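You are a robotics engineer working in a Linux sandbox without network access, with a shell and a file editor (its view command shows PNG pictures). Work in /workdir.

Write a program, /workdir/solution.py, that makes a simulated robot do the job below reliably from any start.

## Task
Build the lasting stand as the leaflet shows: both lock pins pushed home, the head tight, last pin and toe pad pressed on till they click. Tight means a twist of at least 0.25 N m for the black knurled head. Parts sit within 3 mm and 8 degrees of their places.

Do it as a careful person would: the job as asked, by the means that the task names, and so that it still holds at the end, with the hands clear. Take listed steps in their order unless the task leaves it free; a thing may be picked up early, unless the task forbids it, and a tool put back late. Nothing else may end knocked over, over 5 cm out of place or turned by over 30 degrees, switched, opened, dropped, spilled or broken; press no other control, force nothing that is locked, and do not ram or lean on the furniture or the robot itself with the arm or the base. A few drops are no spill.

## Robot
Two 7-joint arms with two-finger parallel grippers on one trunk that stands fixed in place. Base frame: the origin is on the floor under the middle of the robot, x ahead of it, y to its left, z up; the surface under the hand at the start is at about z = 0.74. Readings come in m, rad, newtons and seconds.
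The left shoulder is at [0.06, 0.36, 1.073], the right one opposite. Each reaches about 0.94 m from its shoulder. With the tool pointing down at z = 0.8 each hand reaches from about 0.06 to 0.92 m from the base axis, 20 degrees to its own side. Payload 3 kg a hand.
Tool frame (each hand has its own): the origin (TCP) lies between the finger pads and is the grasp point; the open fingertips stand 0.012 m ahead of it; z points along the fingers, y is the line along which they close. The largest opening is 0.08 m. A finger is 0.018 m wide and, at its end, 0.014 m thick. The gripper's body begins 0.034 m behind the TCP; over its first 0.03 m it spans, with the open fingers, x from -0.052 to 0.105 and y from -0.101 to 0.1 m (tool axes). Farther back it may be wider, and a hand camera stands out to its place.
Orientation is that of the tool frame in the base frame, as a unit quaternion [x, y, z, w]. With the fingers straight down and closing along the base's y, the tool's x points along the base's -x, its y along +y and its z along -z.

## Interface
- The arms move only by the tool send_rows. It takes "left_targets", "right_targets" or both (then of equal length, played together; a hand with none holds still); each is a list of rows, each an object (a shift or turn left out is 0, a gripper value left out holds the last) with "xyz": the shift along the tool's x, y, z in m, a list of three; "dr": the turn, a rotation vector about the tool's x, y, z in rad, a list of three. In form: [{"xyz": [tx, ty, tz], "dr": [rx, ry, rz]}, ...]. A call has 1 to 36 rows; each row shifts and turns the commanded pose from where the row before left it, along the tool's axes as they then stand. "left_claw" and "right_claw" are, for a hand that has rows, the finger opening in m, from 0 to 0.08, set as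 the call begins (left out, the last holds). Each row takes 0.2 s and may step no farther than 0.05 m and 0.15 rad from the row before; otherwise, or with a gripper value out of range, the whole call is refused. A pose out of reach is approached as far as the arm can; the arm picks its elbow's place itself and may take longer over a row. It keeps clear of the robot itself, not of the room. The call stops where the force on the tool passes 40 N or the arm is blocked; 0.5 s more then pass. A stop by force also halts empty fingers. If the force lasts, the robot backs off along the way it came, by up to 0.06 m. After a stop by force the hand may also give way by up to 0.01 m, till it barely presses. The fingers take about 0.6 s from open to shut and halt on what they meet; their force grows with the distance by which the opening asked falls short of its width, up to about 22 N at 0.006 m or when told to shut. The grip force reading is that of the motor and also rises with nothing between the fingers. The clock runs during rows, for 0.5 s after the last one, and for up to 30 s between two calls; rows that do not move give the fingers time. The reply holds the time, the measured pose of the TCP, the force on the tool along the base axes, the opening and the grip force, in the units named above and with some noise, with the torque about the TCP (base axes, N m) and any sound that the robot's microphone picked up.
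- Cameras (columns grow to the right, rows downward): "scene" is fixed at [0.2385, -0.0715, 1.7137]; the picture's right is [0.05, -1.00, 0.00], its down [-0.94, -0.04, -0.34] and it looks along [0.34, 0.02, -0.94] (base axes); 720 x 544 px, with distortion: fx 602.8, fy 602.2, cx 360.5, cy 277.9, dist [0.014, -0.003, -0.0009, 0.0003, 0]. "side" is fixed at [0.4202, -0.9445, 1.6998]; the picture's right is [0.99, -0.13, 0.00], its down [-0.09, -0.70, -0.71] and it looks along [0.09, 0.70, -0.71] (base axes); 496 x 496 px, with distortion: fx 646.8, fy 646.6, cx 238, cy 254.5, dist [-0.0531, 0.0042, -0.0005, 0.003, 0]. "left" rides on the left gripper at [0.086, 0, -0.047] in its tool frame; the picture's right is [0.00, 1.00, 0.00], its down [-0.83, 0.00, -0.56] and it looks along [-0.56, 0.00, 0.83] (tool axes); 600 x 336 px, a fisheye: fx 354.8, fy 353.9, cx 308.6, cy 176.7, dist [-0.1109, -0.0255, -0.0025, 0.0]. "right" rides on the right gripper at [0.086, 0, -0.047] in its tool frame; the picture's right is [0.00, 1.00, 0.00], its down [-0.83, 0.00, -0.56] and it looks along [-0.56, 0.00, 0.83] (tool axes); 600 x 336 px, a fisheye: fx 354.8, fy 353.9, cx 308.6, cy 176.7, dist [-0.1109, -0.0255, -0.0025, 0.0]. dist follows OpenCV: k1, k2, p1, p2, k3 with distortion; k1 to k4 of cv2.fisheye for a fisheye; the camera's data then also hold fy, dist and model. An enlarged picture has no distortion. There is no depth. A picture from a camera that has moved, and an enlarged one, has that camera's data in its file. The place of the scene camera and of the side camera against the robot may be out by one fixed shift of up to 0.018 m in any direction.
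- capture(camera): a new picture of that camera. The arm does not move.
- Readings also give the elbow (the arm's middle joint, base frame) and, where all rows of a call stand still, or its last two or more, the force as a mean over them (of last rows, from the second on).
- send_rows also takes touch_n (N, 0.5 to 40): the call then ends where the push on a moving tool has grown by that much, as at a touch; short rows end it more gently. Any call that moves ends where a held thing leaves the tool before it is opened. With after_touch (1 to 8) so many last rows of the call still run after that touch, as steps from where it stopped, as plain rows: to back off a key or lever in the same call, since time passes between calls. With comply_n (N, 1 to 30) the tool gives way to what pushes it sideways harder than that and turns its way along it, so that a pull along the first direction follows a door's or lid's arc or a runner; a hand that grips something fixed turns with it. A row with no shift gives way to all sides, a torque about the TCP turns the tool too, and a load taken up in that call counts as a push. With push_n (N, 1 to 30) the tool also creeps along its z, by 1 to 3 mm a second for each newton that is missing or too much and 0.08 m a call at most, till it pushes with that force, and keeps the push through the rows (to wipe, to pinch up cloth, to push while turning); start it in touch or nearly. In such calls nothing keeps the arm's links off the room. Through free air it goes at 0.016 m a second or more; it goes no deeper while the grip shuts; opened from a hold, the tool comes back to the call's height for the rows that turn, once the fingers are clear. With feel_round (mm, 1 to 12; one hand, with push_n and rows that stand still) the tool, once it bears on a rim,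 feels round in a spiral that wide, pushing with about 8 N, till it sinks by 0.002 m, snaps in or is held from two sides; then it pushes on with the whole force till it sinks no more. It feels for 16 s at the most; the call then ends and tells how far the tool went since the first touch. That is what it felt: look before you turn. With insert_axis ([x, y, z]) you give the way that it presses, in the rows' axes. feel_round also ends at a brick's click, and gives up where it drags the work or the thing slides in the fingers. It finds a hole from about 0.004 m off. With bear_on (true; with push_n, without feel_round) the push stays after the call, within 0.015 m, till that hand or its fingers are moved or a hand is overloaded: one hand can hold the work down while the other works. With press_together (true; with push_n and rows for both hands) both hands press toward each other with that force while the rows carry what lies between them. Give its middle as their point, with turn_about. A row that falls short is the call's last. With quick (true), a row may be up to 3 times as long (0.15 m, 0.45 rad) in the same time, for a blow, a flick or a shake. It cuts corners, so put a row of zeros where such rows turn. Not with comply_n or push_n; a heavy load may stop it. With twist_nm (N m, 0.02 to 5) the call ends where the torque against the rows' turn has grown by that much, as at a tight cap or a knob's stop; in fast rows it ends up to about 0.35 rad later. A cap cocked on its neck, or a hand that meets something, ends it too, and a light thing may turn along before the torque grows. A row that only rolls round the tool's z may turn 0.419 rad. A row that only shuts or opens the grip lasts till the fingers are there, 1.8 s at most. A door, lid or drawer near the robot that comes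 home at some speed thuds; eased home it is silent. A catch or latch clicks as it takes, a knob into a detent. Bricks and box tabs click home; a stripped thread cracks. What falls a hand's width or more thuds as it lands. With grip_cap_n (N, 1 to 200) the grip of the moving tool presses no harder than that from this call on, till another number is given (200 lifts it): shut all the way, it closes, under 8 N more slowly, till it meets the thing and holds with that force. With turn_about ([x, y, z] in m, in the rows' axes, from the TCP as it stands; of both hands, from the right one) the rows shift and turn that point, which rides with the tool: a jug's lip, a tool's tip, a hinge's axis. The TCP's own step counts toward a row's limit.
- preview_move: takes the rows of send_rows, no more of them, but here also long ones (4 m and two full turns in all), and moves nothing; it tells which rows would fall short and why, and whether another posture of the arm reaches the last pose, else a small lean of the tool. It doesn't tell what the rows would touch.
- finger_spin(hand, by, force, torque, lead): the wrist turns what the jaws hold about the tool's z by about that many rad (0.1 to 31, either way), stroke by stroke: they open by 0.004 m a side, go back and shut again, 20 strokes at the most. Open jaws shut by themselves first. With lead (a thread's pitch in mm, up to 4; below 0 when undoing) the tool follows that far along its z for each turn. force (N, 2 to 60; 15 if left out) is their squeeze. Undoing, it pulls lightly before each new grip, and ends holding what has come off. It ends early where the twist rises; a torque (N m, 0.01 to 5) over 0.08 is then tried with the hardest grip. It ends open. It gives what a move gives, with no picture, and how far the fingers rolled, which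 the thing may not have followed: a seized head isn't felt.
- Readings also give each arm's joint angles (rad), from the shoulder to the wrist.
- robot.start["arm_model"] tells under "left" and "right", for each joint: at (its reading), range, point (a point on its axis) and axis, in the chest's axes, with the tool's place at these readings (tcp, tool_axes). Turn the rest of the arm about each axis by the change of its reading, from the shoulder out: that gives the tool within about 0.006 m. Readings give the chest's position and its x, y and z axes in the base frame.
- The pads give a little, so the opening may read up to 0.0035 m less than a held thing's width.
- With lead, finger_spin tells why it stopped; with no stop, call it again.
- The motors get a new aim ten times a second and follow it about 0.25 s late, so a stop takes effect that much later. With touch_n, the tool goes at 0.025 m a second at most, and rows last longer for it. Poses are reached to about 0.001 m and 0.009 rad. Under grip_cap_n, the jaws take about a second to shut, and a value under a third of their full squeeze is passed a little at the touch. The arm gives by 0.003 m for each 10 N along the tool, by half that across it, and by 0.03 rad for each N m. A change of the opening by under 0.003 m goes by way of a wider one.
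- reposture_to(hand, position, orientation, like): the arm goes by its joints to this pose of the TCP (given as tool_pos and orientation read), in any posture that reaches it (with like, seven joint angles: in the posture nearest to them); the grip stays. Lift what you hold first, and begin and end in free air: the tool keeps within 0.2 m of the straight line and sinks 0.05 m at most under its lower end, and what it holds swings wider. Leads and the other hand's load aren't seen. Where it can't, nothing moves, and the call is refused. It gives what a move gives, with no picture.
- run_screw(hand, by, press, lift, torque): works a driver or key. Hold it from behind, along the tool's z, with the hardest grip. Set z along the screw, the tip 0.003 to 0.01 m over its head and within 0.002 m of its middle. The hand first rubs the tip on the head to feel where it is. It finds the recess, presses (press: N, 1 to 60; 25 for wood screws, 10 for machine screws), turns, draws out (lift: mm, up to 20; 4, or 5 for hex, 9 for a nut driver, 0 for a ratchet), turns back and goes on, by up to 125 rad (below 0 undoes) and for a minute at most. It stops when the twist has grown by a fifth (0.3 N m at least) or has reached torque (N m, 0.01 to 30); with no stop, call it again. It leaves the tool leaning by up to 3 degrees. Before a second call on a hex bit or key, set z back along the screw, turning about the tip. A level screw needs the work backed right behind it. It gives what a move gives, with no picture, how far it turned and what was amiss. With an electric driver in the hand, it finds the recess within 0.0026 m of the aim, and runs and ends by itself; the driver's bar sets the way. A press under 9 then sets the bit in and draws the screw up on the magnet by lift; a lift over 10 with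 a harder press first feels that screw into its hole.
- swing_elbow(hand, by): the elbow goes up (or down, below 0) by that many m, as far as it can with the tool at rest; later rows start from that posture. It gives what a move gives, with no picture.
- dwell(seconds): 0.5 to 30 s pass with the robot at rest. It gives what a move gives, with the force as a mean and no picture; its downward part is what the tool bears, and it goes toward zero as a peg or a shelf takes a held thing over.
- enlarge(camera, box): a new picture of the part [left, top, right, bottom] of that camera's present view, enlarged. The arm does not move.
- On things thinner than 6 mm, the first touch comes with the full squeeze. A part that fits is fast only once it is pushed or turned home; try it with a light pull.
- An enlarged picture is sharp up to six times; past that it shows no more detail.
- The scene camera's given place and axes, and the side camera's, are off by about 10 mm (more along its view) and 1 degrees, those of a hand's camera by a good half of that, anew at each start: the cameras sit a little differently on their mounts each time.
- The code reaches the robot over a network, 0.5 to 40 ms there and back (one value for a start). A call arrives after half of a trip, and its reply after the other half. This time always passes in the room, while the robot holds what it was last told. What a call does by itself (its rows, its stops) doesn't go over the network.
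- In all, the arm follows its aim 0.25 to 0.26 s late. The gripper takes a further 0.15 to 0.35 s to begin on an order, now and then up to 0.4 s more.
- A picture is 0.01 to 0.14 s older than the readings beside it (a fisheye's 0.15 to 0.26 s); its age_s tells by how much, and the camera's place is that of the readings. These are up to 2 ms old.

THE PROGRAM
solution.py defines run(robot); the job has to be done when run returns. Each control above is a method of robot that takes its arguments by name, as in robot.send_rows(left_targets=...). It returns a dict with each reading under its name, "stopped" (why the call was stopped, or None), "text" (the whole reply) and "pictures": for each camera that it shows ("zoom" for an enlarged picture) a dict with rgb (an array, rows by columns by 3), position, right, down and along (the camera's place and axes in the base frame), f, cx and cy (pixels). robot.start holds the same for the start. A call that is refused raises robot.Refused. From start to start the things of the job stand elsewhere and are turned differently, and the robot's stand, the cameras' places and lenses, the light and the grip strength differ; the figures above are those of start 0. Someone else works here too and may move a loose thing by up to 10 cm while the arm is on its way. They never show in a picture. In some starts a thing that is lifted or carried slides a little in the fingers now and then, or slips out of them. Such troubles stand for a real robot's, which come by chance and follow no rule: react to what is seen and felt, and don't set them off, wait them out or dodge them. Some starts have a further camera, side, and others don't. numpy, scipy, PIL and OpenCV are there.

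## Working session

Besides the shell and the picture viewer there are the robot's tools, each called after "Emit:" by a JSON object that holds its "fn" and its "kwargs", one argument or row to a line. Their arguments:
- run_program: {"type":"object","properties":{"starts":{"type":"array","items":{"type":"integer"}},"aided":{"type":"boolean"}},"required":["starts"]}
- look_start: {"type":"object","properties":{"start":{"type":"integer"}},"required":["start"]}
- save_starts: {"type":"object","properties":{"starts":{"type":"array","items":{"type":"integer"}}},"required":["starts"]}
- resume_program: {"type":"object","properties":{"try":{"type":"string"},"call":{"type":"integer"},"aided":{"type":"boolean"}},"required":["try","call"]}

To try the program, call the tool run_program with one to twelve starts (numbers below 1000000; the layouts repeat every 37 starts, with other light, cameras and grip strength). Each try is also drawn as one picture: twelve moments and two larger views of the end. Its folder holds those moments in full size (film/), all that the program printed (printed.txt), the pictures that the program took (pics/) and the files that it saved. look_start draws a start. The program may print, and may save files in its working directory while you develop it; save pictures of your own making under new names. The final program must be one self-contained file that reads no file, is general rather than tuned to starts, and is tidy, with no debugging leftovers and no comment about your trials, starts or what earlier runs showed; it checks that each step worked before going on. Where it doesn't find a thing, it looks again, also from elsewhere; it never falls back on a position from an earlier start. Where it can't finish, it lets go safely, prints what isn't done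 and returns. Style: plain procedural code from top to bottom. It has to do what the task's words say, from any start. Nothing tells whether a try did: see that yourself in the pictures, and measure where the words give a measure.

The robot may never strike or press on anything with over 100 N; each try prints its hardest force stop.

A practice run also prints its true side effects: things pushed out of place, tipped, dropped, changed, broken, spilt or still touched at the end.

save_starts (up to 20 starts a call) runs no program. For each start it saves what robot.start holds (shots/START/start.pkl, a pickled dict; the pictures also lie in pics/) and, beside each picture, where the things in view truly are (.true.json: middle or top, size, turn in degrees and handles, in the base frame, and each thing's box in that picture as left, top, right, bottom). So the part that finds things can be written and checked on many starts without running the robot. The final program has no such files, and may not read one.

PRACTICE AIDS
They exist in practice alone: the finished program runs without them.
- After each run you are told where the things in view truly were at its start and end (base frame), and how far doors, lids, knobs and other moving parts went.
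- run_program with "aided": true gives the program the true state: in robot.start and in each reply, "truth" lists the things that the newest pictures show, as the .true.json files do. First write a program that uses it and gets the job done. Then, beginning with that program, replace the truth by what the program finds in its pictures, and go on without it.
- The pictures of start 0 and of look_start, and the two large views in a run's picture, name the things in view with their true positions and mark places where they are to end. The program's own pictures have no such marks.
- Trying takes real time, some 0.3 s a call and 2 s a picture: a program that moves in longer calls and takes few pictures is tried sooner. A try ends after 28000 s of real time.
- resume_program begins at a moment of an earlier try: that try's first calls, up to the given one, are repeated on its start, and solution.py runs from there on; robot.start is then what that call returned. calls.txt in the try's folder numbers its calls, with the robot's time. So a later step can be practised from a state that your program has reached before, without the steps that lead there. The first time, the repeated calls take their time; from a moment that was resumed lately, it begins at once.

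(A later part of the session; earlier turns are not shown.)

```bash
cd /workdir/dev; cat src/e_planning.py
```

```text
# ---------------------------------------------------------------- the leaflet

def step(parent, seat, depth, force, grips, sides, loose=0, slack=1.8):
    """A part's seat on its parent; how far it slides on in a close fit, and with what push in newtons; the
    points and directions across which it may be gripped; the sides that may be up when it is put down; how
    far it passes loosely over the column's stud before the close fit begins; and how far short it may end."""
    return Record(parent=parent, seat=seat, depth=depth, force=force, grips=grips, sides=unit(np.array(sides)),
                  clear=depth + loose, slack=slack)


FROM_FRONT = about(Y, -90)
STEPS = {
    "column": step("foot", pose(22 * Z), 40, 6,
                   [(100 * Z, X), (100 * Z, Y)] + [(60 * Z, way) for way in all_round(12)[:6, :3, 0]], [Z, X]),
    "red pin": step("foot", pose((-23, 0, 46)) @ FROM_FRONT, 33, 4, [(12 * Z, X)], [X]),
    "holder": step("column", pose(80 * Z), 42, 3,
                   [(6 * Z, X), ((0, 28.4, 6), X), ((0, 28.4, 5), Z), ((0, 66, 11), X)], [Z, Z - 2 * Y], 16, 2.8),
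    "ring": step("column", pose(90 * Z), 24, 5, [(6 * Z, X)], [Z], 16, 3.3),
    "arm": step("column", pose(102 * Z), 20, 2,
                [((0, y, 11), X) for y in (-42, -70, -105)] + [((0, -150, 32), Y)], [Z, X, -X, Y], 16, 3.8),
    "head": step("column", pose(124 * Z), 5.5, 4, [(16 * Z, X)], [Z, X]),
    "last pin": step("head", pose(23 * Z), 9, 5, [(33 * Z, X), (15 * Z, X)], [X]),
    "post": step("arm", pose((0, -150, 6)), 36, 5, [(z * Z, way) for z in (28, 50, 72) for way in (X, Y)], [X]),
    "white pin": step("arm", pose((-17, -150, 28)) @ FROM_FRONT, 23, 2, [(12 * Z, X)], [X], slack=2),
    "pad": step("post", pose(87 * Z) @ about(Z, 90), 8, 5, [(9 * Z, X), (9 * Z, Y)], [Z, -Z, X, Y], slack=2.8),
}
LOCK_PINS = ("red pin", "white pin")
CLICKING = ("last pin", "pad")
GENTLE = ("arm", "white pin")
BULKY = ("column", "holder", "arm", "post")


def seat_of(job, part):
    return job.things[STEPS[part.name].parent].pose @ STEPS[part.name].seat


def release_pose(job, part):
    """How far a part is pushed. The head stops on its thread, and the ring slides the last bit by itself,
    because the palm would meet the column."""
    return seat_of(job, part) @ pose(Z * {"ring": 8, "head": 10}.get(part.name, 0))


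def nearest_fold(shape, at, like):
    """Of the poses in which a shape fills the same room as at this one, the one turned most like another."""
    if shape.folds > 2:
        return pose(at[:3, 3], (swing(like[:3, 2], at[:3, 2]) @ like)[:3, :3])
    options = at @ all_round(shape.folds)
    return options[np.argmin(turn_between(options, like))]


def off_goal(part, goal):
    """How far a part is short of a goal, how far its tip is beside it, and by how many degrees it is turned."""
    goal = nearest_fold(part.shape, goal, part.pose)
    offset, tip = inv(goal) @ part.pose, Z * part.shape.skin[:, 2].min()
    return offset[2, 3], norm(moved(offset, tip)[:2]), turn_between(goal, part.pose)


def is_engaged(job, part):
    """Whether a part is on its parent, however far."""
    if part.pose is None or job.things[STEPS[part.name].parent].pose is None:
        return False
    short, beside, turn = off_goal(part, release_pose(job, part))
    return -14 < short < STEPS[part.name].clear - 1 and beside < 12 and turn < 45


# ---------------------------------------------------------------- keeping clear

MAP_CORNER, MAP_CELL, MAP_SIZE = np.array([200, -800]), 2, (500, 750)
APPROACH, DEEP_APPROACH = 45, 150
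PALM = lattice((20, 100, 0), 10) - 34 * Z


def terrain(job, without=None, planned=()):
    """Maps of the height of everything, and of the floor and the ceiling under what overhangs;
    one set for each margin that may be kept to the sides."""
    top, floor, ceiling = np.float32([TABLE, TABLE, 2000])[:, None, None] * np.ones(MAP_SIZE, np.float32)
    solids = [(moved(thing.pose, solid), planes @ inv(thing.pose)) for thing in [*known_things(job), *planned]
              if thing is not without for solid, planes in zip(thing.shape.solids, thing.shape.planes)]
    for corners, planes in sorted(solids, key=lambda solid: solid[0][:, 2].min()):
        cells = np.clip((corners[:, :2] - MAP_CORNER) // MAP_CELL, 0, np.subtract(MAP_SIZE, 1)).astype(int)
        patch = tuple(slice(low, high + 1) for low, high in zip(cells.min(0), cells.max(0)))
        places = (np.moveaxis(np.mgrid[patch], 0, -1) + 0.5) * MAP_CELL + MAP_CORNER
        rise = planes[:, 2] + 1e-9
        heights = -(places @ planes[:, :2].T + planes[:, 3]) / rise
        upper, lower = heights[..., rise > 0].min(-1), heights[..., rise < 0].max(-1)
        ceiling[patch] = np.where((upper > lower) & (lower > top[patch] + 30), lower, ceiling[patch])
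        floor[patch] = np.where(ceiling[patch] == np.float32(lower), top[patch], floor[patch])
        top[patch] = np.where(upper > lower, np.maximum(upper, top[patch]), top[patch])
    floor = np.where(ceiling < 2000, floor, top)
    maps = {}
    for margin, size, times in ((2, 3, 1), (4, 3, 1), (8, 5, 1), (20, 13, 1), (50, 11, 3)):
        disc = cv2.getStructuringElement(cv2.MORPH_ELLIPSE, (size, size))
        top, floor = (cv2.dilate(layer, disc, iterations=times) for layer in (top, floor))
        ceiling = cv2.erode(ceiling, disc, iterations=times)
        maps[margin] = top, floor, ceiling
    return maps


def clearance(maps, points, from_above=False):
    """How far each set of points stays clear of the terrain in height."""
    cells = np.int32((points[..., :2] - MAP_CORNER) / MAP_CELL)
    cells = np.ravel_multi_index((cells[..., 0], cells[..., 1]), MAP_SIZE, mode="clip")
    (top, floor, ceiling), z = maps, points[..., 2]
    room = z - top.take(cells)
    if not from_above:
        room = np.maximum(room, np.minimum(z - floor.take(cells), ceiling.take(cells) - z))
    return room.min(-1)


def finger_points(job, widths):
    points = job.finger.skin + np.multiply.outer(np.divide(widths, 2), Y)[..., None, :]
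    return np.concatenate([points, points * (1, -1, 1)], -2)


def route(job, hand, goal, load=None):
    """A way to a goal that passes over everything; a load is kept low."""
    poses = sweep(job, hand, goal)
    points = [job.body.skin, finger_points(job, opening(job, hand)),
              finger_points(job, 60) if load is None else moved(load.grip, load.shape.skin)]
    heights = poses[:, 2, 3].copy()
    maps, balls = terrain(job, load), arm_balls(job.arms[hand], solve_arm(job.arms[hand], poses)[0])
    needed = heights + np.maximum(20 - clearance(maps[20], moved(poses, np.vstack(points)), True),
                                  80 - clearance(maps[50], balls[:, :-2], True))
    if load is not None:
        heights[1:-1] = heights.min()
    apart = norm(poses[:, None, :2, 3] - poses[:, :2, 3], axis=2) + turn_between(poses[:, None], poses)
    heights = (np.maximum(needed, heights) - np.maximum(apart - 10, 0) * 1.5).max(1)
    poses[:, 2, 3] = np.minimum(np.maximum.accumulate(heights), np.maximum.accumulate(heights[::-1])[::-1])
    return [*poses, goal]


# ---------------------------------------------------------------- choosing grips

def grips_near(skin, frame):
    """The grips with the tool turned like a frame and a little way from it: pose, width, weakness, and
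    how easily a push along the part's axis would turn the part in the fingers."""
    points = moved(inv(frame), skin.skin)
    near = (np.abs(points[:, 0]) < 16) & (points[:, 2] < 13)
    facing = points[near & (np.abs(skin.normals @ frame[:3, 1]) > 0.98)]
    balance, points = points[:, ::2].mean(0), points[near]
    places = lattice((5, 0, 9), 1)[:, None] - 9 * Z
    places = places[(places[:, 0, 0] % 5 == 0) & (places[:, 0, 2] % 3 == 0)]
    x, y, z = (points - places).T
    half = np.where((np.abs(x) < 10.5) & (z < 13), np.abs(y), 0).max(0)
    x, y, z = (facing - places).T
    touched = (np.abs(x) < 8) & (np.abs(z - 3.5) < 7.5) & (np.abs(y) > half - 1.1)
    shares = touched / np.maximum(touched.sum(0), 1)
    centre = shares.T @ facing[:, ::2]
    spread = np.sqrt(np.abs(shares.T @ facing[:, ::2] ** 2 - centre ** 2).sum(1) + 1e-6)
    weakness = ((8 + norm(centre - balance, axis=1) / 3) / spread + half / 30
                + norm(centre - places[:, 0, ::2] - (0, 3.5), axis=1) ** 2 / 30)
    good = (half < 32) & (spread > 2) & (np.abs(np.sum(shares * np.sign(y), 0)) < 0.6)
    leverage = norm(moved(frame, np.insert(centre, 1, 0, 1))[:, :2], axis=1) / spread
    return frame @ pose(places[good, 0]), 2 * half[good], weakness[good], leverage[good]


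def list_grips(job, part):
    """Tool poses in a part's frame that grip it, with the width and the weakness of each grip."""
    skin = make_shape(part.shape.solids, [], 20, 1.5)
    grips = []
    for point, across in STEPS[part.name].grips:
        for way in (across, -across)[:1 + part.shape.folds % 2]:
            ahead = -Z if way @ Z == 0 else X
            frames = pose(point, np.c_[np.cross(way, ahead), way, ahead]) @ about(Y, np.arange(0, 360, 5))
            grips += [grips_near(skin, frame) for frame in frames]
    tools, widths, weakness, leverage = map(np.concatenate, zip(*grips))
    clear = np.ones(len(tools), bool)
    points = moved(inv(tools), part.shape.skin[::2])
    for solid, planes in zip(job.body.solids, job.body.planes):
        near = np.nonzero(np.all((points > solid.min(0) - 5) & (points < solid.max(0) + 5), -1))
        clear[near[0][outside(points[near], planes) < 5]] = False
    return Record(tools=tools[clear], widths=widths[clear], weakness=weakness[clear], leverage=leverage[clear])


def way_is_free(maps, tools, points, gap, approach, under):
    """Whether points of the tool can come to these poses along the tool's own direction, under things or not."""
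    return np.all([clearance(maps, moved(tools, points - back * Z), back == approach or not under) > gap
                   for back in np.linspace(0, approach, approach // 20 + under)], 0)


def finger_room(job, maps, tools, widths, approach=APPROACH):
    return way_is_free(maps[2], tools, finger_points(job, widths), 1.5, approach, True)


def rate(job, maps, tools, widths, approach=APPROACH):
    """For each hand, how awkward it is to grip or let go at each of these tool poses (inf: it can't)."""
    costs = np.full((len(HANDS), len(tools)), np.inf)
    tilt, slant = angle_between(tools[:, :3, 2], -Z), np.abs(tools[:, 2, 1])
    deep = approach > APPROACH
    fit = np.flatnonzero((tilt < (73 if deep else 63)) & (slant < 0.45))
    for spare in (0, 7):
        fit = fit[finger_room(job, maps, tools[fit], widths[fit] + spare, approach)]
    for points, margin in ((PALM, 4), (job.body.skin[job.body.skin[:, 2] < -42], 4 if deep else 8)):
        fit = fit[way_is_free(maps[margin], tools[fit], points, 4, approach, deep)]
    tools, widths = tools[fit], widths[fit]
    near = np.clip(1 - clearance(maps[20], moved(tools, job.body.skin), True) / 15, 0, 1)
    common = (tilt[fit] / 35) ** 2 + 4 * slant[fit] + near + ~finger_room(job, maps, tools, widths + 24)
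    for cost, hand, other in zip(costs, HANDS, HANDS[::-1]):
        joints, strain = solve_arm(job.arms[hand], tools)
        balls = arm_balls(job.arms[hand], joints)
        waiting = np.vstack([arm_balls(job.arms[other], joints_now(job, other))[0, 3:], tool_pose(job, other)[:3, 3]])
        apart = cKDTree(waiting).query(balls[:, 3:])[0].min(1) > 230
        cost[fit] = np.where(apart & (clearance(maps[50], balls[:, :-2], True) > 65), common + strain, np.inf)
        for failed in job.failures[hand]:
            cost[fit] += 2 * np.exp(-(turn_between(tools, failed) ** 2 + norm((tools - failed)[:, :3, 3], axis=1) ** 2) / 900)
    return costs


def rate_grips(job, maps, part, at):
    """For each hand and grip, the cost of holding a part at a pose, and the tool's pose for that."""
    tools = (at @ all_round(part.shape.folds))[:, None] @ part.grips.tools
    costs = rate(job, maps, tools.reshape(-1, 4, 4), np.tile(part.grips.widths, len(tools))).reshape(2, len(tools), -1)
    return Record(at=at, costs=costs.min(1), tools=tools[costs.argmin(1), np.arange(tools.shape[1])])


def pinches(part):
    """Tool poses, and widths, in which the fingertips would close on any piece of a part as it lies."""
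    points = moved(part.pose, part.shape.skin)
    cells = np.unique((points - middle_of(part) + 8)[:, :2] // 16, axis=0, return_inverse=True)[1].ravel()
    spots = np.array([[*points[cells == k, :2].mean(0), points[:, 2].min() + 3] for k in range(cells.max() + 1)])
    tilts = np.arange(-30, 71, 5)
    leans = about(Y, tilts) @ DOWN @ pose(np.outer(np.clip(tilts, -9, 9), X) - 12 * Z)
    tools = (pose(spots)[:, None, None] @ all_round(24)[:, None] @ leans).reshape(-1, 4, 4)
    x, y, z = np.float32(moved(inv(tools), points)).T
    near = (np.abs(x) < 11) & (z < 13)
    low, high = np.where(near, y, 99).min(0), np.where(near, y, -99).max(0)
    good = np.any((np.abs(x) < 7) & (z < 10), 0) & (high - low < 64) & (z.min(0) > -28)
    return tools[good] @ pose(np.outer(low + high, Y)[good] / 2), (high - low)[good]


def seating_cost(part):
    """Seating is easiest with the part's axis near the fingers and in the camera's sight;
    the head has to be held along its axis to be screwed."""
    tools = part.grips.tools
    aside, behind = norm(tools[:, :2, 3], axis=1), -inv(tools)[:, 0, 3]
    if part.name == "head":
        return np.where((aside < 1) & (tools[:, 2, 2] < -0.9999), 0, np.inf)
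    return np.where(aside < 95, part.grips.leverage ** 2 / 10 + np.clip(behind / 15, 0, 2), np.inf)


def rate_seating(job, maps, part, at):
    """As rate_grips, at a seat: the hand has to get there along the part's axis, with the part in its camera's view."""
    seat, step = rate_grips(job, maps, part, at), STEPS[part.name]
    drawn_back, lined_up = pose(np.outer((step.clear + 14, step.depth + 3), at[:3, 2]))
    for k, tools in enumerate(seat.tools):
        sight = moved(lined_up, np.linspace(moved(tools, HAND_CAMERA[:3, 3]), at[:3, 3], 12, axis=1)[:, :7])
        seat.costs[k] = np.maximum(seat.costs[k], rate(job, maps, drawn_back @ tools, part.grips.widths)[k])
        seat.costs[k] += seating_cost(part) + 9 * (clearance(maps[8], sight) < 0)
    return seat


def free_spots(job, maps, part):
    """Two places on the board, between the stand and the robot, with room to put a part down."""
    places = moved(job.things["board"].pose, lattice((40, 260, 0), 10) + (-90, -45, 0))
    radii = np.arange(0, part.shape.radius + 70, 8)
    rings = np.array([circle(radius, 1) for radius in radii])
    room = 8 * np.cumprod(clearance(maps[2], places[:, None, None] + rings, True) > 0, 1).sum(1)
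    merit = np.where(room > part.shape.radius / 2 + 20, room - np.abs(places[:, 1]) / 5, -np.inf)
    best = places[np.argmax(merit)]
    merit[norm(places - best, axis=1) < 110] = -np.inf
    return [best, places[np.argmax(merit)]]


def poses_aside(job, maps, part):
    """Poses on the free spots to which a part can be brought without tilting it."""
    under = np.r_[middle_of(part)[:2], moved(part.pose, part.shape.skin)[:, 2].min()]
    return (pose(free_spots(job, maps, part))[:, None] @ all_round(12) @ pose(-under) @ part.pose).reshape(-1, 4, 4)


def rate_placing(job, maps, hand, part, grip, width, goals):
    """How awkward it is to put a part that is held so down at each of these poses."""
    costs = rate(job, maps, goals @ inv(grip), np.full(len(goals), width))[HANDS.index(hand)]
    return np.where(clearance(maps[4], moved(goals, part.shape.skin), True) > -1, costs, np.inf)


def make_move(job, maps, hand, tools, width, seating, approach):
    """A move from one tool pose to another; the fingers open wider at either if there is room to spare."""
    return Record(hand=hand, width=width, pick=tools[0], place=tools[1], seating=seating, approach=approach,
                  claws=width + np.where(finger_room(job, maps, tools, width + 24, approach), 16, 7))


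def still_to_come(job, part):
    """The table when it is this part's turn, and the parts that will have gone on by then, as they will stand."""
    things = dict(job.things)
    for name in list(STEPS)[:list(STEPS).index(part.name)]:
        if not things[name].seated:
            things[name] = Record(shape=things[name].shape, pose=things[STEPS[name].parent].pose @ STEPS[name].seat)
    return Record(things=things), [things[name] for name in STEPS if things[name] is not job.things[name]]


def with_play(planned):
    """Planned parts at the ends of the play that they will have."""
    return [Record(shape=part.shape, pose=pose(shift + 3 * Z) @ part.pose)
            for part in planned for shift in 8 * all_round(4)[:, :3, 0]]


def plan_move(job, part):
    """The next move of a part: to its seat if one grip does for that, else to where it can be gripped better.
    Before its turn, a part is only moved if the growing stand would shut it in."""
    future, planned = still_to_come(job, part)
    maps = terrain(job, part, planned)
    seat = rate_seating(job, maps, part, release_pose(future, part))
    if planned:
        maps = terrain(job, part, with_play(planned))
    start, stops, weakness = rate_grips(job, maps, part, part.pose), [seat], part.grips.weakness
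    tolerated = 100 if is_engaged(job, part) else 7
    if (start.costs + seat.costs + weakness).min() > (seat.costs + weakness).min() + tolerated:
        for spot in free_spots(job, maps, part):
            poses = pose(spot) @ resting_poses(part.shape, STEPS[part.name].sides, 12, 100)
            poses = poses[clearance(maps[8], moved(poses, part.shape.skin), True) > -1]
            stops += [rate_grips(job, maps, part, levelled(part.shape, at)) for at in poses]
    moves = np.array([[(a.costs + b.costs + weakness).min() + 4 for b in stops] for a in [start, *stops]])
    upright = np.array([0] + [stop.at[2, 2] for stop in stops[1:]])
    moves[1:][(upright > 0.3) & (upright < 0.99)] = np.where(upright >= 0.99, 4, np.inf)  # A leaning part settles flat.
    remaining = np.r_[0, np.full(len(stops) - 1, np.inf)]
    for _ in range(4):
        remaining = np.minimum(remaining, (moves[1:] + remaining).min(1))
    totals, otherwise = moves[0] + remaining, np.inf
    if planned:
        maps, otherwise, remaining[0] = terrain(job, part), totals.min(), np.inf
        start = rate_grips(job, maps, part, part.pose)
        totals = np.array([(start.costs + stop.costs + weakness).min() + 6 for stop in stops]) + remaining
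    if totals.min() >= otherwise:
        return None
    stop = stops[np.argmin(totals)]
    hand, grip = np.unravel_index(np.argmin(start.costs + stop.costs + weakness), stop.costs.shape)
    tools = np.array([start.tools[hand, grip], stop.tools[hand, grip]])
    return make_move(job, maps, HANDS[hand], tools, part.grips.widths[grip], stop is seat, APPROACH)


def will_be_shut_in(job, part):
    future, planned = still_to_come(job, part)
    return rate_grips(job, terrain(future, part, with_play(planned)), part, part.pose).costs.min() == np.inf


def plan_rescue(job, part):
    """A move that takes a shut-in part, held anyhow by the fingertips, to a free spot."""
    maps, (tools, widths) = terrain(job, part), pinches(part)
    costs = rate(job, maps, tools, widths, DEEP_APPROACH)
    costs += (widths + norm(tools[:, :3, 3] - middle_of(part), axis=1)) / 10
    if is_engaged(job, part) or not np.isfinite(costs).any():
        return None
    side, best = np.unravel_index(np.argmin(costs), costs.shape)
    hand, grip, goals = HANDS[side], inv(tools[best]) @ part.pose, poses_aside(job, maps, part)
    costs = rate_placing(job, maps, hand, part, grip, widths[best], goals)
    tools = np.array([part.pose, goals[np.argmin(costs)]]) @ inv(grip)
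    return make_move(job, maps, hand, tools, widths[best], False, DEEP_APPROACH) if costs.min() < np.inf else None
```

```bash
cd /workdir/dev; cat src/f_handling.py
```

```text
# ---------------------------------------------------------------- handling parts

def travel(job, hand, goal, load=None, **options):
    """Goes to a goal by way of a point above it, where the arm is straightened. A load tries the low way first."""
    heights = pose(np.outer(np.linspace(1, 0, 6), Z * np.clip(BOARD + 300 - goal[2, 3], 0, 100))) @ goal
    above = heights[np.argmax(np.isfinite(solve_arm(job.arms[hand], heights)[1]))]
    for target in [goal, above, goal][load is None:]:
        if glide(job, hand, route(job, hand, target, load), 25 if load else 42, rests=2, **options)["stopped"]:
            break
        if target is above:
            straighten(job, hand, above)
        elif norm((tool_pose(job, hand) - goal)[:3, 3]) < 10 and joint_room(job.arms[hand], joints_now(job, hand)) > 0.08:
            return True
    return False


def park(job, hand):
    if any(travel(job, hand, watch_pose(job, hand)) for _ in range(3)):
        set_claw(job, hand, 80)


def let_go(job, hand, claw, way_back=APPROACH):
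    set_claw(job, hand, max(claw, opening(job, hand) + 7))
    glide(job, hand, [tool_pose(job, hand) @ pose(-way_back * Z)], 8)


def holds(job, hand, part):
    """Whether the fingers still hold the part; if so, its pose follows the tool."""
    part.pose = tool_pose(job, hand) @ part.grip
    return opening(job, hand) > 3


def pick_up(job, part, move):
    """Grips a part, after a last look at it from close by."""
    hand, planned, back = move.hand, part.pose, pose(-move.approach * Z)
    if not travel(job, hand, move.pick @ back, claw=move.claws[0]):
        return False
    share = best_fit(job, look(job, HANDS, middle_of(part), part.shape.radius + 15), part, [planned])
    goal = nearest_fold(part.shape, part.pose, planned) if part.shape.folds > 8 else part.pose
    goal = goal @ inv(planned) @ move.pick
    if share < 0.4 or norm((goal - move.pick)[:3, 3]) > 6 or turn_between(goal, move.pick) > 12:
        return False
    glide(job, hand, [goal @ back, goal], 5, touch_n=6)
    if norm((tool_pose(job, hand) - goal)[:3, 3]) < 4:
        set_claw(job, hand, 0)
        least = move.width - 4.5 if move.approach == APPROACH else 3
        if least < opening(job, hand) < move.width + 2.5:
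            part.grip = inv(goal) @ part.pose
            return True
        set_claw(job, hand, move.claws[0])
    glide(job, hand, [goal @ back], 8)
    return False


def draw_off(job, hand, part):
    """Draws a held part back from its parent along their axis, unless it sticks."""
    goal = release_pose(job, part)
    way = max(STEPS[part.name].clear + 14 - off_goal(part, goal)[0], 10) * goal[:3, 2]
    return not glide(job, hand, [pose(way) @ tool_pose(job, hand)], 4, touch_n=10)["stopped"]


def lift(job, part, move):
    """Takes a gripped part up, or off its parent; after a deep approach it goes back the way the hand came.
    If it snags, the hand lets go."""
    hand, tool = move.hand, tool_pose(job, move.hand)
    if is_engaged(job, part):
        freed = draw_off(job, hand, part)
    elif move.approach == APPROACH:
        freed = not glide(job, hand, [pose(28 * Z) @ tool], 5)["stopped"]
    else:
        freed = not glide(job, hand, [tool @ pose(-move.approach * Z)], 4, touch_n=10)["stopped"]
    if not freed:
        let_go(job, hand, move.claws[0], move.approach + min((inv(tool) @ tool_pose(job, hand))[2, 3], 0))
    return freed


def measure_held(job, hand, part, parent=None):
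    """Sees how a part sits in the fingers, and in the same pictures how its parent stands."""
    if not holds(job, hand, part):
        return False
    expected, tool = part.pose, tool_pose(job, hand)
    views = look(job, HANDS, (expected[:3, 3] + middle_of(part)) / 2 - 15 * Z, 50 + part.shape.radius / 2)
    adjust(job, views, [part], [free(part, 1, 0.01), *map(wobble, views)], (1.5, 1, 0.7))
    unturned, share = part.pose, share_shown(job, views, part)
    turned_share = best_fit(job, views, part, [expected])
    if turned_share < 0.6:
        fitted = part.pose
        inspect(job, views, part, tool @ about(Y, np.arange(-70, 71, 5)) @ part.grip, (12, 12, 12))
        turned_share = best_fit(job, views, part, [fitted, part.pose], (0.7, 0.5))
    if max(share, turned_share) < 0.4:
        part.pose = expected
        return False
    if turned_share < share + (0.1 if off_goal(part, expected)[2] > 3 else 0.01):
        part.pose = unturned
    if parent:
        compare(job, views, part, parent)
    part.grip = inv(tool) @ part.pose
    return True


def put_down(job, hand, part, goal, claw):
    """Sets a held part down on the board, till it is felt to touch.
    If it has turned in the fingers, the hand makes up for that where it has the room."""
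    tool = goal @ inv(part.grip)
    travel(job, hand, pose(20 * Z) @ tool, part)
    if measure_held(job, hand, part):
        goal = nearest_fold(part.shape, goal, part.pose)
        just_above = pose([5 * Z]) @ goal
        if rate_placing(job, terrain(job, part), hand, part, part.grip, opening(job, hand), just_above) < np.inf:
            tool = goal @ inv(part.grip)
    if holds(job, hand, part):
        glide(job, hand, [pose(15 * Z) @ tool, pose(3 * Z) @ tool], 4, touch_n=5)
        glide(job, hand, [pose(-8 * Z) @ tool], 0.8, touch_n=3)
    holds(job, hand, part)
    let_go(job, hand, claw)


def put_aside(job, hand, part):
    """Sets a held part down on a free spot, in the easiest way that its present grip allows."""
    maps = terrain(job, part)
    resting = pose(free_spots(job, maps, part)[0]) @ resting_poses(part.shape, STEPS[part.name].sides, 12)
    for goals in (resting[:, None] @ all_round(part.shape.folds)).reshape(-1, 4, 4), poses_aside(job, maps, part):
        costs = rate_placing(job, maps, hand, part, part.grip, opening(job, hand), goals)
        if costs.min() < np.inf:
            break
    put_down(job, hand, part, goals[np.argmin(costs)], 0)


def push(job, hand, part, goal, short, pace, force):
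    """Pushes a held part toward a goal till it is so far short of it, or till that force is felt."""
    return glide(job, hand, [goal @ pose(short * Z) @ inv(part.grip)], pace, touch_n=force)["stopped"]


def feel_for_hole(job, hand, goal, force):
    axis = -goal[:3, 2] @ tool_pose(job, hand)[:3, :3]
    send(job, hand, [], rests=6, push_n=force, feel_round=2.5, insert_axis=axis.tolist())


def tap_round(job, hand, part, goal, force, heading):
    """Where a push has stalled on an edge, pushes gently from spots round about till the part gets past it."""
    stalled = off_goal(part, goal)[0]
    for k in range(1, 13):
        spot = goal @ pose(moved(about(Z, heading + 137.5 * k), 0.4 * np.sqrt(k) * X))
        lifted = [pose(2 * goal[:3, 2]) @ part.pose, spot @ pose((stalled + 2) * Z)]
        glide(job, hand, lifted @ inv(part.grip), 2, rests=1, touch_n=8)
        push(job, hand, part, spot, stalled - 5, 0.6, force)
        if not holds(job, hand, part) or off_goal(part, goal)[0] < stalled - 3:
            break


def line_up(job, hand, part, goal, gap):
    """Moves a held part onto a goal's axis, a gap short of the goal; if it is nearer, it draws back first."""
    for _ in range(4):
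        drawn_back = pose(max(gap - off_goal(part, goal)[0], 0) * goal[:3, 2]) @ part.pose
        reply = glide(job, hand, [drawn_back, goal @ pose(gap * Z)] @ inv(part.grip), 4, rests=2, touch_n=6)
        if reply["stopped"] or not holds(job, hand, part) or off_goal(part, goal)[1] < 0.45:
            break


def can_follow(job, part, move, goal):
    """Whether the hand has the room to make up for how far a part has turned in the fingers."""
    tool = goal @ inv(part.grip)
    if turn_between(tool, move.place) < 10:
        return True
    return rate(job, terrain(job, part), tool[None], np.array([move.width]))[HANDS.index(move.hand), 0] < np.inf


def slide_home(job, part, move):
    """Lines a held part up with its parent and pushes it on, looking again after each move. The white pin is only
    pushed lightly, as far as it goes freely, since a hard push at the toe would turn the whole stand."""
    hand, step, lightly = move.hand, STEPS[part.name], part.name == "white pin"
    pushes, corrections, touching = 0, 0, False
    while measure_held(job, hand, part, job.things[step.parent]):
        goal = nearest_fold(part.shape, release_pose(job, part), part.pose)
        short, beside, turn = off_goal(part, goal)
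        entered, force = short < step.depth - 2 and beside < 12, step.force * (1 + pushes / (20 if lightly else 6))
        if touching and entered and short < (9 if lightly else step.slack + 0.3) and is_fast(part):
            return True
        if turn > 30 or pushes == 8 or corrections == 6 or not can_follow(job, part, move, goal):
            return False
        if entered:
            gap = short if turn > 4 and short > 4 and not corrections else None
        elif beside > 3 or turn > 8:
            gap = max(short + 2, step.depth + 3) if is_engaged(job, part) else step.clear + 4
        elif touching:
            gap = step.depth + 3 if pushes % 2 == 0 else None
        else:
            astray = beside > 0.8 + 0.2 * corrections or turn > 1.5 + 0.5 * corrections
            gap = step.depth + 3 if astray or short > step.depth + 7 else None
        if gap is not None:
            line_up(job, hand, part, goal, gap)
            corrections, touching = corrections + 1, False
            continue
        clicks, stalled = job.clicks, touching and pushes % 2 and (short > 4 or not entered)
        if part.name in CLICKING and entered:
            part.fast |= bool(push(job, hand, part, goal, -12, 0.6, 18 + pushes)) and short < step.slack
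        elif stalled and (part.name in GENTLE or pushes == 3):
            tap_round(job, hand, part, goal, force, 50 * pushes)
        elif stalled:
            feel_for_hole(job, hand, goal, force)
        elif short < 6 or not push(job, hand, part, goal, 3, min(1.5, force / 2), force):
            push(job, hand, part, goal, {"ring": 0, "white pin": -1.5}.get(part.name, -8), 0.6, force)
        part.fast |= part.name in CLICKING and job.clicks > clicks
        pushes, corrections, touching = pushes + 1, 0, True
    return False


def is_fast(part):
    return part.fast or part.name not in CLICKING


def press_in(job, pin, move):
    """Presses a lock pin that is in its hole the rest of the way home, with the tips of the shut fingers."""
    tool = pin.pose @ pose(turn=(inv(pin.pose) @ move.pick)[:3, :3])
    corners = moved(tool, np.array([[-8, 0, 10], [8, 0, 10]]))
    corner = corners[np.argmin(corners @ pin.pose[:3, 2])]
    before, beyond = moved(pin.pose, 34 * Z), moved(seat_of(job, pin), 20 * Z)
    if not travel(job, move.hand, pose(before - corner) @ tool, claw=0):
        return False
    glide(job, move.hand, [pose(beyond - corner) @ tool], 0.8, touch_n=STEPS[pin.name].force)
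    glide(job, move.hand, [pose(before - corner) @ tool], 4)
    return True


def tighten(job, hand, head):
    """Screws the head down, centring the fingers on the column before each run of strokes. The twist asked for
    has a margin over the 0.25 N m that the head needs; a smaller one if the fingers keep slipping."""
    column, head.grip = job.things["column"], None
    set_claw(job, hand, 48)
    for torque in (0.35, 0.35, 0.35, 0.32, 0.3, 0.3):
        on_axis = seat_of(job, head) @ pose(Z * (off_goal(head, seat_of(job, head))[0] + 19)) @ DOWN
        glide(job, hand, [nearest_fold(head.shape, on_axis, tool_pose(job, hand))], 3, touch_n=8)
        try:
            reply = command(job, "finger_spin", hand=hand, by=31, force=20, torque=torque, lead=1.5)
        except job.robot.Refused:
            return
        views = look(job, HANDS, middle_of(head) - 30 * Z, 80)
        if best_fit(job, views, head, [head.pose, pose(-4 * Z) @ head.pose]) < 0.3 or not is_engaged(job, head):
            return
        refit(job, views, column)
        if "torque asked" in str(reply["stopped"]):
            head.fast = off_goal(head, seat_of(job, head))[0] < 2
            return


def bring_to_seat(job, part, move, goal, in_place):
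    """Takes a held part to its seat. If it doesn't go on far enough to stay there, it is put down again."""
    hand, step = move.hand, STEPS[part.name]
    arrived = in_place or travel(job, hand, goal @ pose((step.clear + 14) * Z) @ inv(part.grip), part)
    if arrived and slide_home(job, part, move):
        if part.name == "head":
            tighten(job, hand, part)
    elif holds(job, hand, part):
        job.failures[hand].append(move.place)
        stays = is_engaged(job, part) and off_goal(part, release_pose(job, part))[0] < step.depth / 2
        if arrived and not stays:
            draw_off(job, hand, part)
        if holds(job, hand, part) and not is_engaged(job, part):
            return put_aside(job, hand, part)
    let_go(job, hand, move.claws[1])


def carry_out(job, part, move):
    """Makes one move of a part and takes the hand back to where it waits."""
    hand, in_place = move.hand, move.seating and is_engaged(job, part)
    goal, part.fast = move.place @ inv(move.pick) @ part.pose, False
    pressing = in_place and part.name in LOCK_PINS and off_goal(part, goal)[2] < 12
    if not (press_in if pressing else pick_up)(job, part, move):
        job.failures[hand].append(move.pick)
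    elif not pressing and (in_place or lift(job, part, move)) and holds(job, hand, part):
        if move.seating:
            bring_to_seat(job, part, move, goal, in_place)
        else:
            put_down(job, hand, part, goal, move.claws[1])
    part.grip = None
    park(job, hand)
```

```bash
cd /workdir/dev; cat src/g_job.py; python3 lg.py 036_start140 200 352
```

```text
# ---------------------------------------------------------------- the job

STAND_MIDDLE = np.array([0, -50, 80])


def prepare(robot):
    start = robot.start
    body, finger = gripper_shapes()
    mounts = {hand: Record(pose=HAND_CAMERA) for hand in HANDS}
    mounts["scene"] = Record(pose=camera_pose(start["pictures"]["scene"]))
    things = {name: Record(name=name, shape=shape, pose=None, grip=None, seated=False, fast=False)
              for name, shape in kit_shapes().items()}
    job = Record(robot=robot, reading=dict(start), overviews=[], clicks=0, things=things, mounts=mounts,
                 body=body, finger=finger, failures={hand: [] for hand in HANDS},
                 arms={hand: read_arm(start, hand) for hand in HANDS})
    for name in STEPS:
        things[name].grips = list_grips(job, things[name])
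    return job


def find_foot(job):
    """Finds the foot anywhere in front of the robot, with whichever camera shows it."""
    return any(find_fixture(job, [camera], job.things["foot"], WORK_PLACE, 240) > 0.55 for camera in CAMERAS)


def calibrate(job):
    """Finds the foot and the board, and from views of them how each camera really sits on its mount."""
    foot, board = job.things["foot"], job.things["board"]
    for hand in HANDS:
        glide(job, hand, sweep(job, hand, watch_pose(job, hand)), 42, rests=2)
    if not find_foot(job):
        return False
    place, views, board.pose = middle_of(foot), [], pose(foot.pose[:3, 3])
    for hand in HANDS:
        for goal in calibration_poses(job, hand):
            glide(job, hand, sweep(job, hand, goal), 42, rests=2)
            views += look(job, [hand], place, 125)
        glide(job, hand, sweep(job, hand, watch_pose(job, hand)), 42, rests=2)
        straighten(job, hand, watch_pose(job, hand))
    views += look(job, CAMERAS, place, 135)
    for view in views:
        seen = Record(name="foot", shape=foot.shape)
        coarse = sketch(resampled(view, 2), foot)
        seen.pose = scan([coarse], foot.shape, foot.pose @ about(Z, [-3, 0, 3]), lattice((45, 45, 0), 3))[0][0]
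        view.pose = inv(eye_of(view)) @ foot.pose @ inv(seen.pose) @ eye_of(view)
        adjust(job, [view], [foot], [unknown(view, 10, 1)], (5, 3, 2, 1.5, 1, 0.7, 0.5))
    unknowns = [level(foot), unknown(job.mounts["scene"], 15, 1), *(unknown(job.mounts[h], 6, 0.5) for h in HANDS)]
    board.pose = None
    adjust(job, views, [foot], [*unknowns, *map(wobble, views)], (1, 1, 0.7, 0.5))
    board.pose = foot.pose
    views += [view for tile in table_tiles(job) for view in look(job, ["scene"], tile, 260)]
    adjust(job, views, [board], [level(board)], (6, 3, 2))
    adjust(job, views, [foot, board], [*unknowns, level(board), *map(wobble, views)], (1.5, 1, 0.7, 0.5))
    job.things["label"].pose = board.pose
    return share_shown(job, views, foot) > 0.6


def find_neighbour(job, thing):
    """Finds the leaflet behind the board, or the tray of heels to its right."""
    place = {"leaflet": (300, 60, TABLE - BOARD), "tray": (200, -570, TABLE - BOARD)}[thing.name]
    find_fixture(job, CAMERAS, thing, moved(job.things["board"].pose, np.array(place)), 60)


def search(job, part):
    """Finds a part, which may have slid on toward its seat. If it doesn't show from where the hands wait,
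    they look from above the board."""
    last, hints = part.pose, []
    if is_engaged(job, part):
        seat = nearest_fold(part.shape, seat_of(job, part), part.pose)
        hints = seat @ pose(np.outer(np.arange(0, off_goal(part, seat)[0] - 2, 5), Z))
    found = locate(job, part, hints)
    for hand in HANDS:
        for x in (-120, 0):
            if not found:
                side = np.sign(job.arms[hand].points[0, 1])
                above = job.things["board"].pose @ pose((x, side * 220 - 45, 330))
                travel(job, hand, above @ about(Y, -25) @ DOWN)
                part.pose = last
                found = locate(job, part, hints)
                park(job, hand)
    return found


def take_stock(job):
    """Finds everything on the table; the post and the last pin are looked for in the rack's holes first."""
    things = job.things
    for name in ("leaflet", "tray"):
        find_neighbour(job, things[name])
    for name in ("post", "last pin", "arm", "holder", "red pin", "ring", "column", "pad", "head", "white pin"):
        if name in RACK_HOLES:
            things[name].pose = things["board"].pose @ pose(RACK_HOLES[name])
        locate(job, things[name])
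    return all([things[name].pose is not None or search(job, things[name]) for name in STEPS])


def review(job):
    """Sees whether everything still is where it was, and finds again what is not."""
    foot = job.things["foot"]
    built = [thing for thing in job.things.values() if thing.seated]
    views, before = look(job, CAMERAS, moved(foot.pose, STAND_MIDDLE), 160), foot.pose
    share, nearby = refit(job, views, foot), foot.pose
    if share < 0.55:
        find_fixture(job, CAMERAS, foot, before[:3, 3], 120)
        views = look(job, CAMERAS, moved((foot.pose + before) / 2, STAND_MIDDLE), 180)
        if refit(job, views, foot) <= share:
            foot.pose = nearby
    for part in built:
        part.pose = foot.pose @ inv(before) @ part.pose
    for part in built:
        refit(job, views, part)
    views = [view for tile in table_tiles(job) for view in look(job, ["scene"], tile, 260)]
    for name in ("leaflet", "tray", *STEPS):
        thing = job.things[name]
        if not thing.seated and thing.pose is not None and share_shown(job, views, thing) < 0.3:
            (locate if name in STEPS else find_neighbour)(job, thing)


def is_home(job, part):
    """Looks closely whether a part sits in its seat, and is fast if it has to be."""
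    if not is_engaged(job, part):
        return False
    views = look(job, CAMERAS, part.pose[:3, 3], 50 + part.shape.radius / 2)
    if refit(job, views, part) < 0.35:
        return False
    compare(job, views, part, job.things[STEPS[part.name].parent])
    if part.shape.folds == 2:
        part.pose = nearest_fold(part.shape, part.pose, seat_of(job, part))
    short, beside, turn = off_goal(part, seat_of(job, part))
    fast = part.fast or part.name not in ("head", *CLICKING)
    return fast and short < STEPS[part.name].slack and beside < 6 and turn < 8


def fit_part(job, part):
    """Brings a part into its seat, in as many moves as that takes."""
    part.seated = is_home(job, part)
    for _ in range(12):
        if part.seated:
            break
        review(job)
        found = search(job, part)
        part.seated = is_home(job, part)
        move = found and not part.seated and (plan_move(job, part) or plan_rescue(job, part))
        if not move:
            break
        carry_out(job, part, move)
        part.seated = search(job, part) and is_home(job, part)
    return part.seated


def make_room(job, names):
    """Moves those of these parts to the front that could not be reached once the stand is in the way."""
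    for part in map(job.things.get, names):
        for _ in range(4):
            if part.pose is None and not search(job, part):
                break
            move = plan_move(job, part)
            if not move and job.things["column"].seated and will_be_shut_in(job, part):
                move = plan_rescue(job, part)
            if not move:
                break
            carry_out(job, part, move)
            search(job, part)


def build(job):
    """Takes the leaflet's steps in order. The lock pins sit loosely, so they are checked again after each step."""
    for done, name in enumerate(STEPS):
        if name in BULKY:
            make_room(job, list(STEPS)[done + 1:])
        pins = [pin for pin in LOCK_PINS if job.things[pin].seated]
        if not all(fit_part(job, job.things[part]) for part in (name, *pins)):
            return


def run(robot):
    job = prepare(robot)
    if calibrate(job) and take_stock(job):
        build(job)
    missing = [name for name in STEPS if not job.things[name].seated]
    print("Not done: " + ", ".join(missing) if missing else "The stand is built.")
== 036_start140 R [0.9 1.3 2.6] 83|
206 pad right DOWN [0.4 -5.1 17.2] w44 -20>-20:r 10 |
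267 pad right DOWN [-0 -5.3 17.3] w36 -20>-20:r 6 |pick False 80 op 52.10 gf 10|
306 pad right DOWN [-0.1 -5.3 17.3] w36 -20>-20:r 10 |
352 holder left [0 29.4 18] w24 -5>-5:
```

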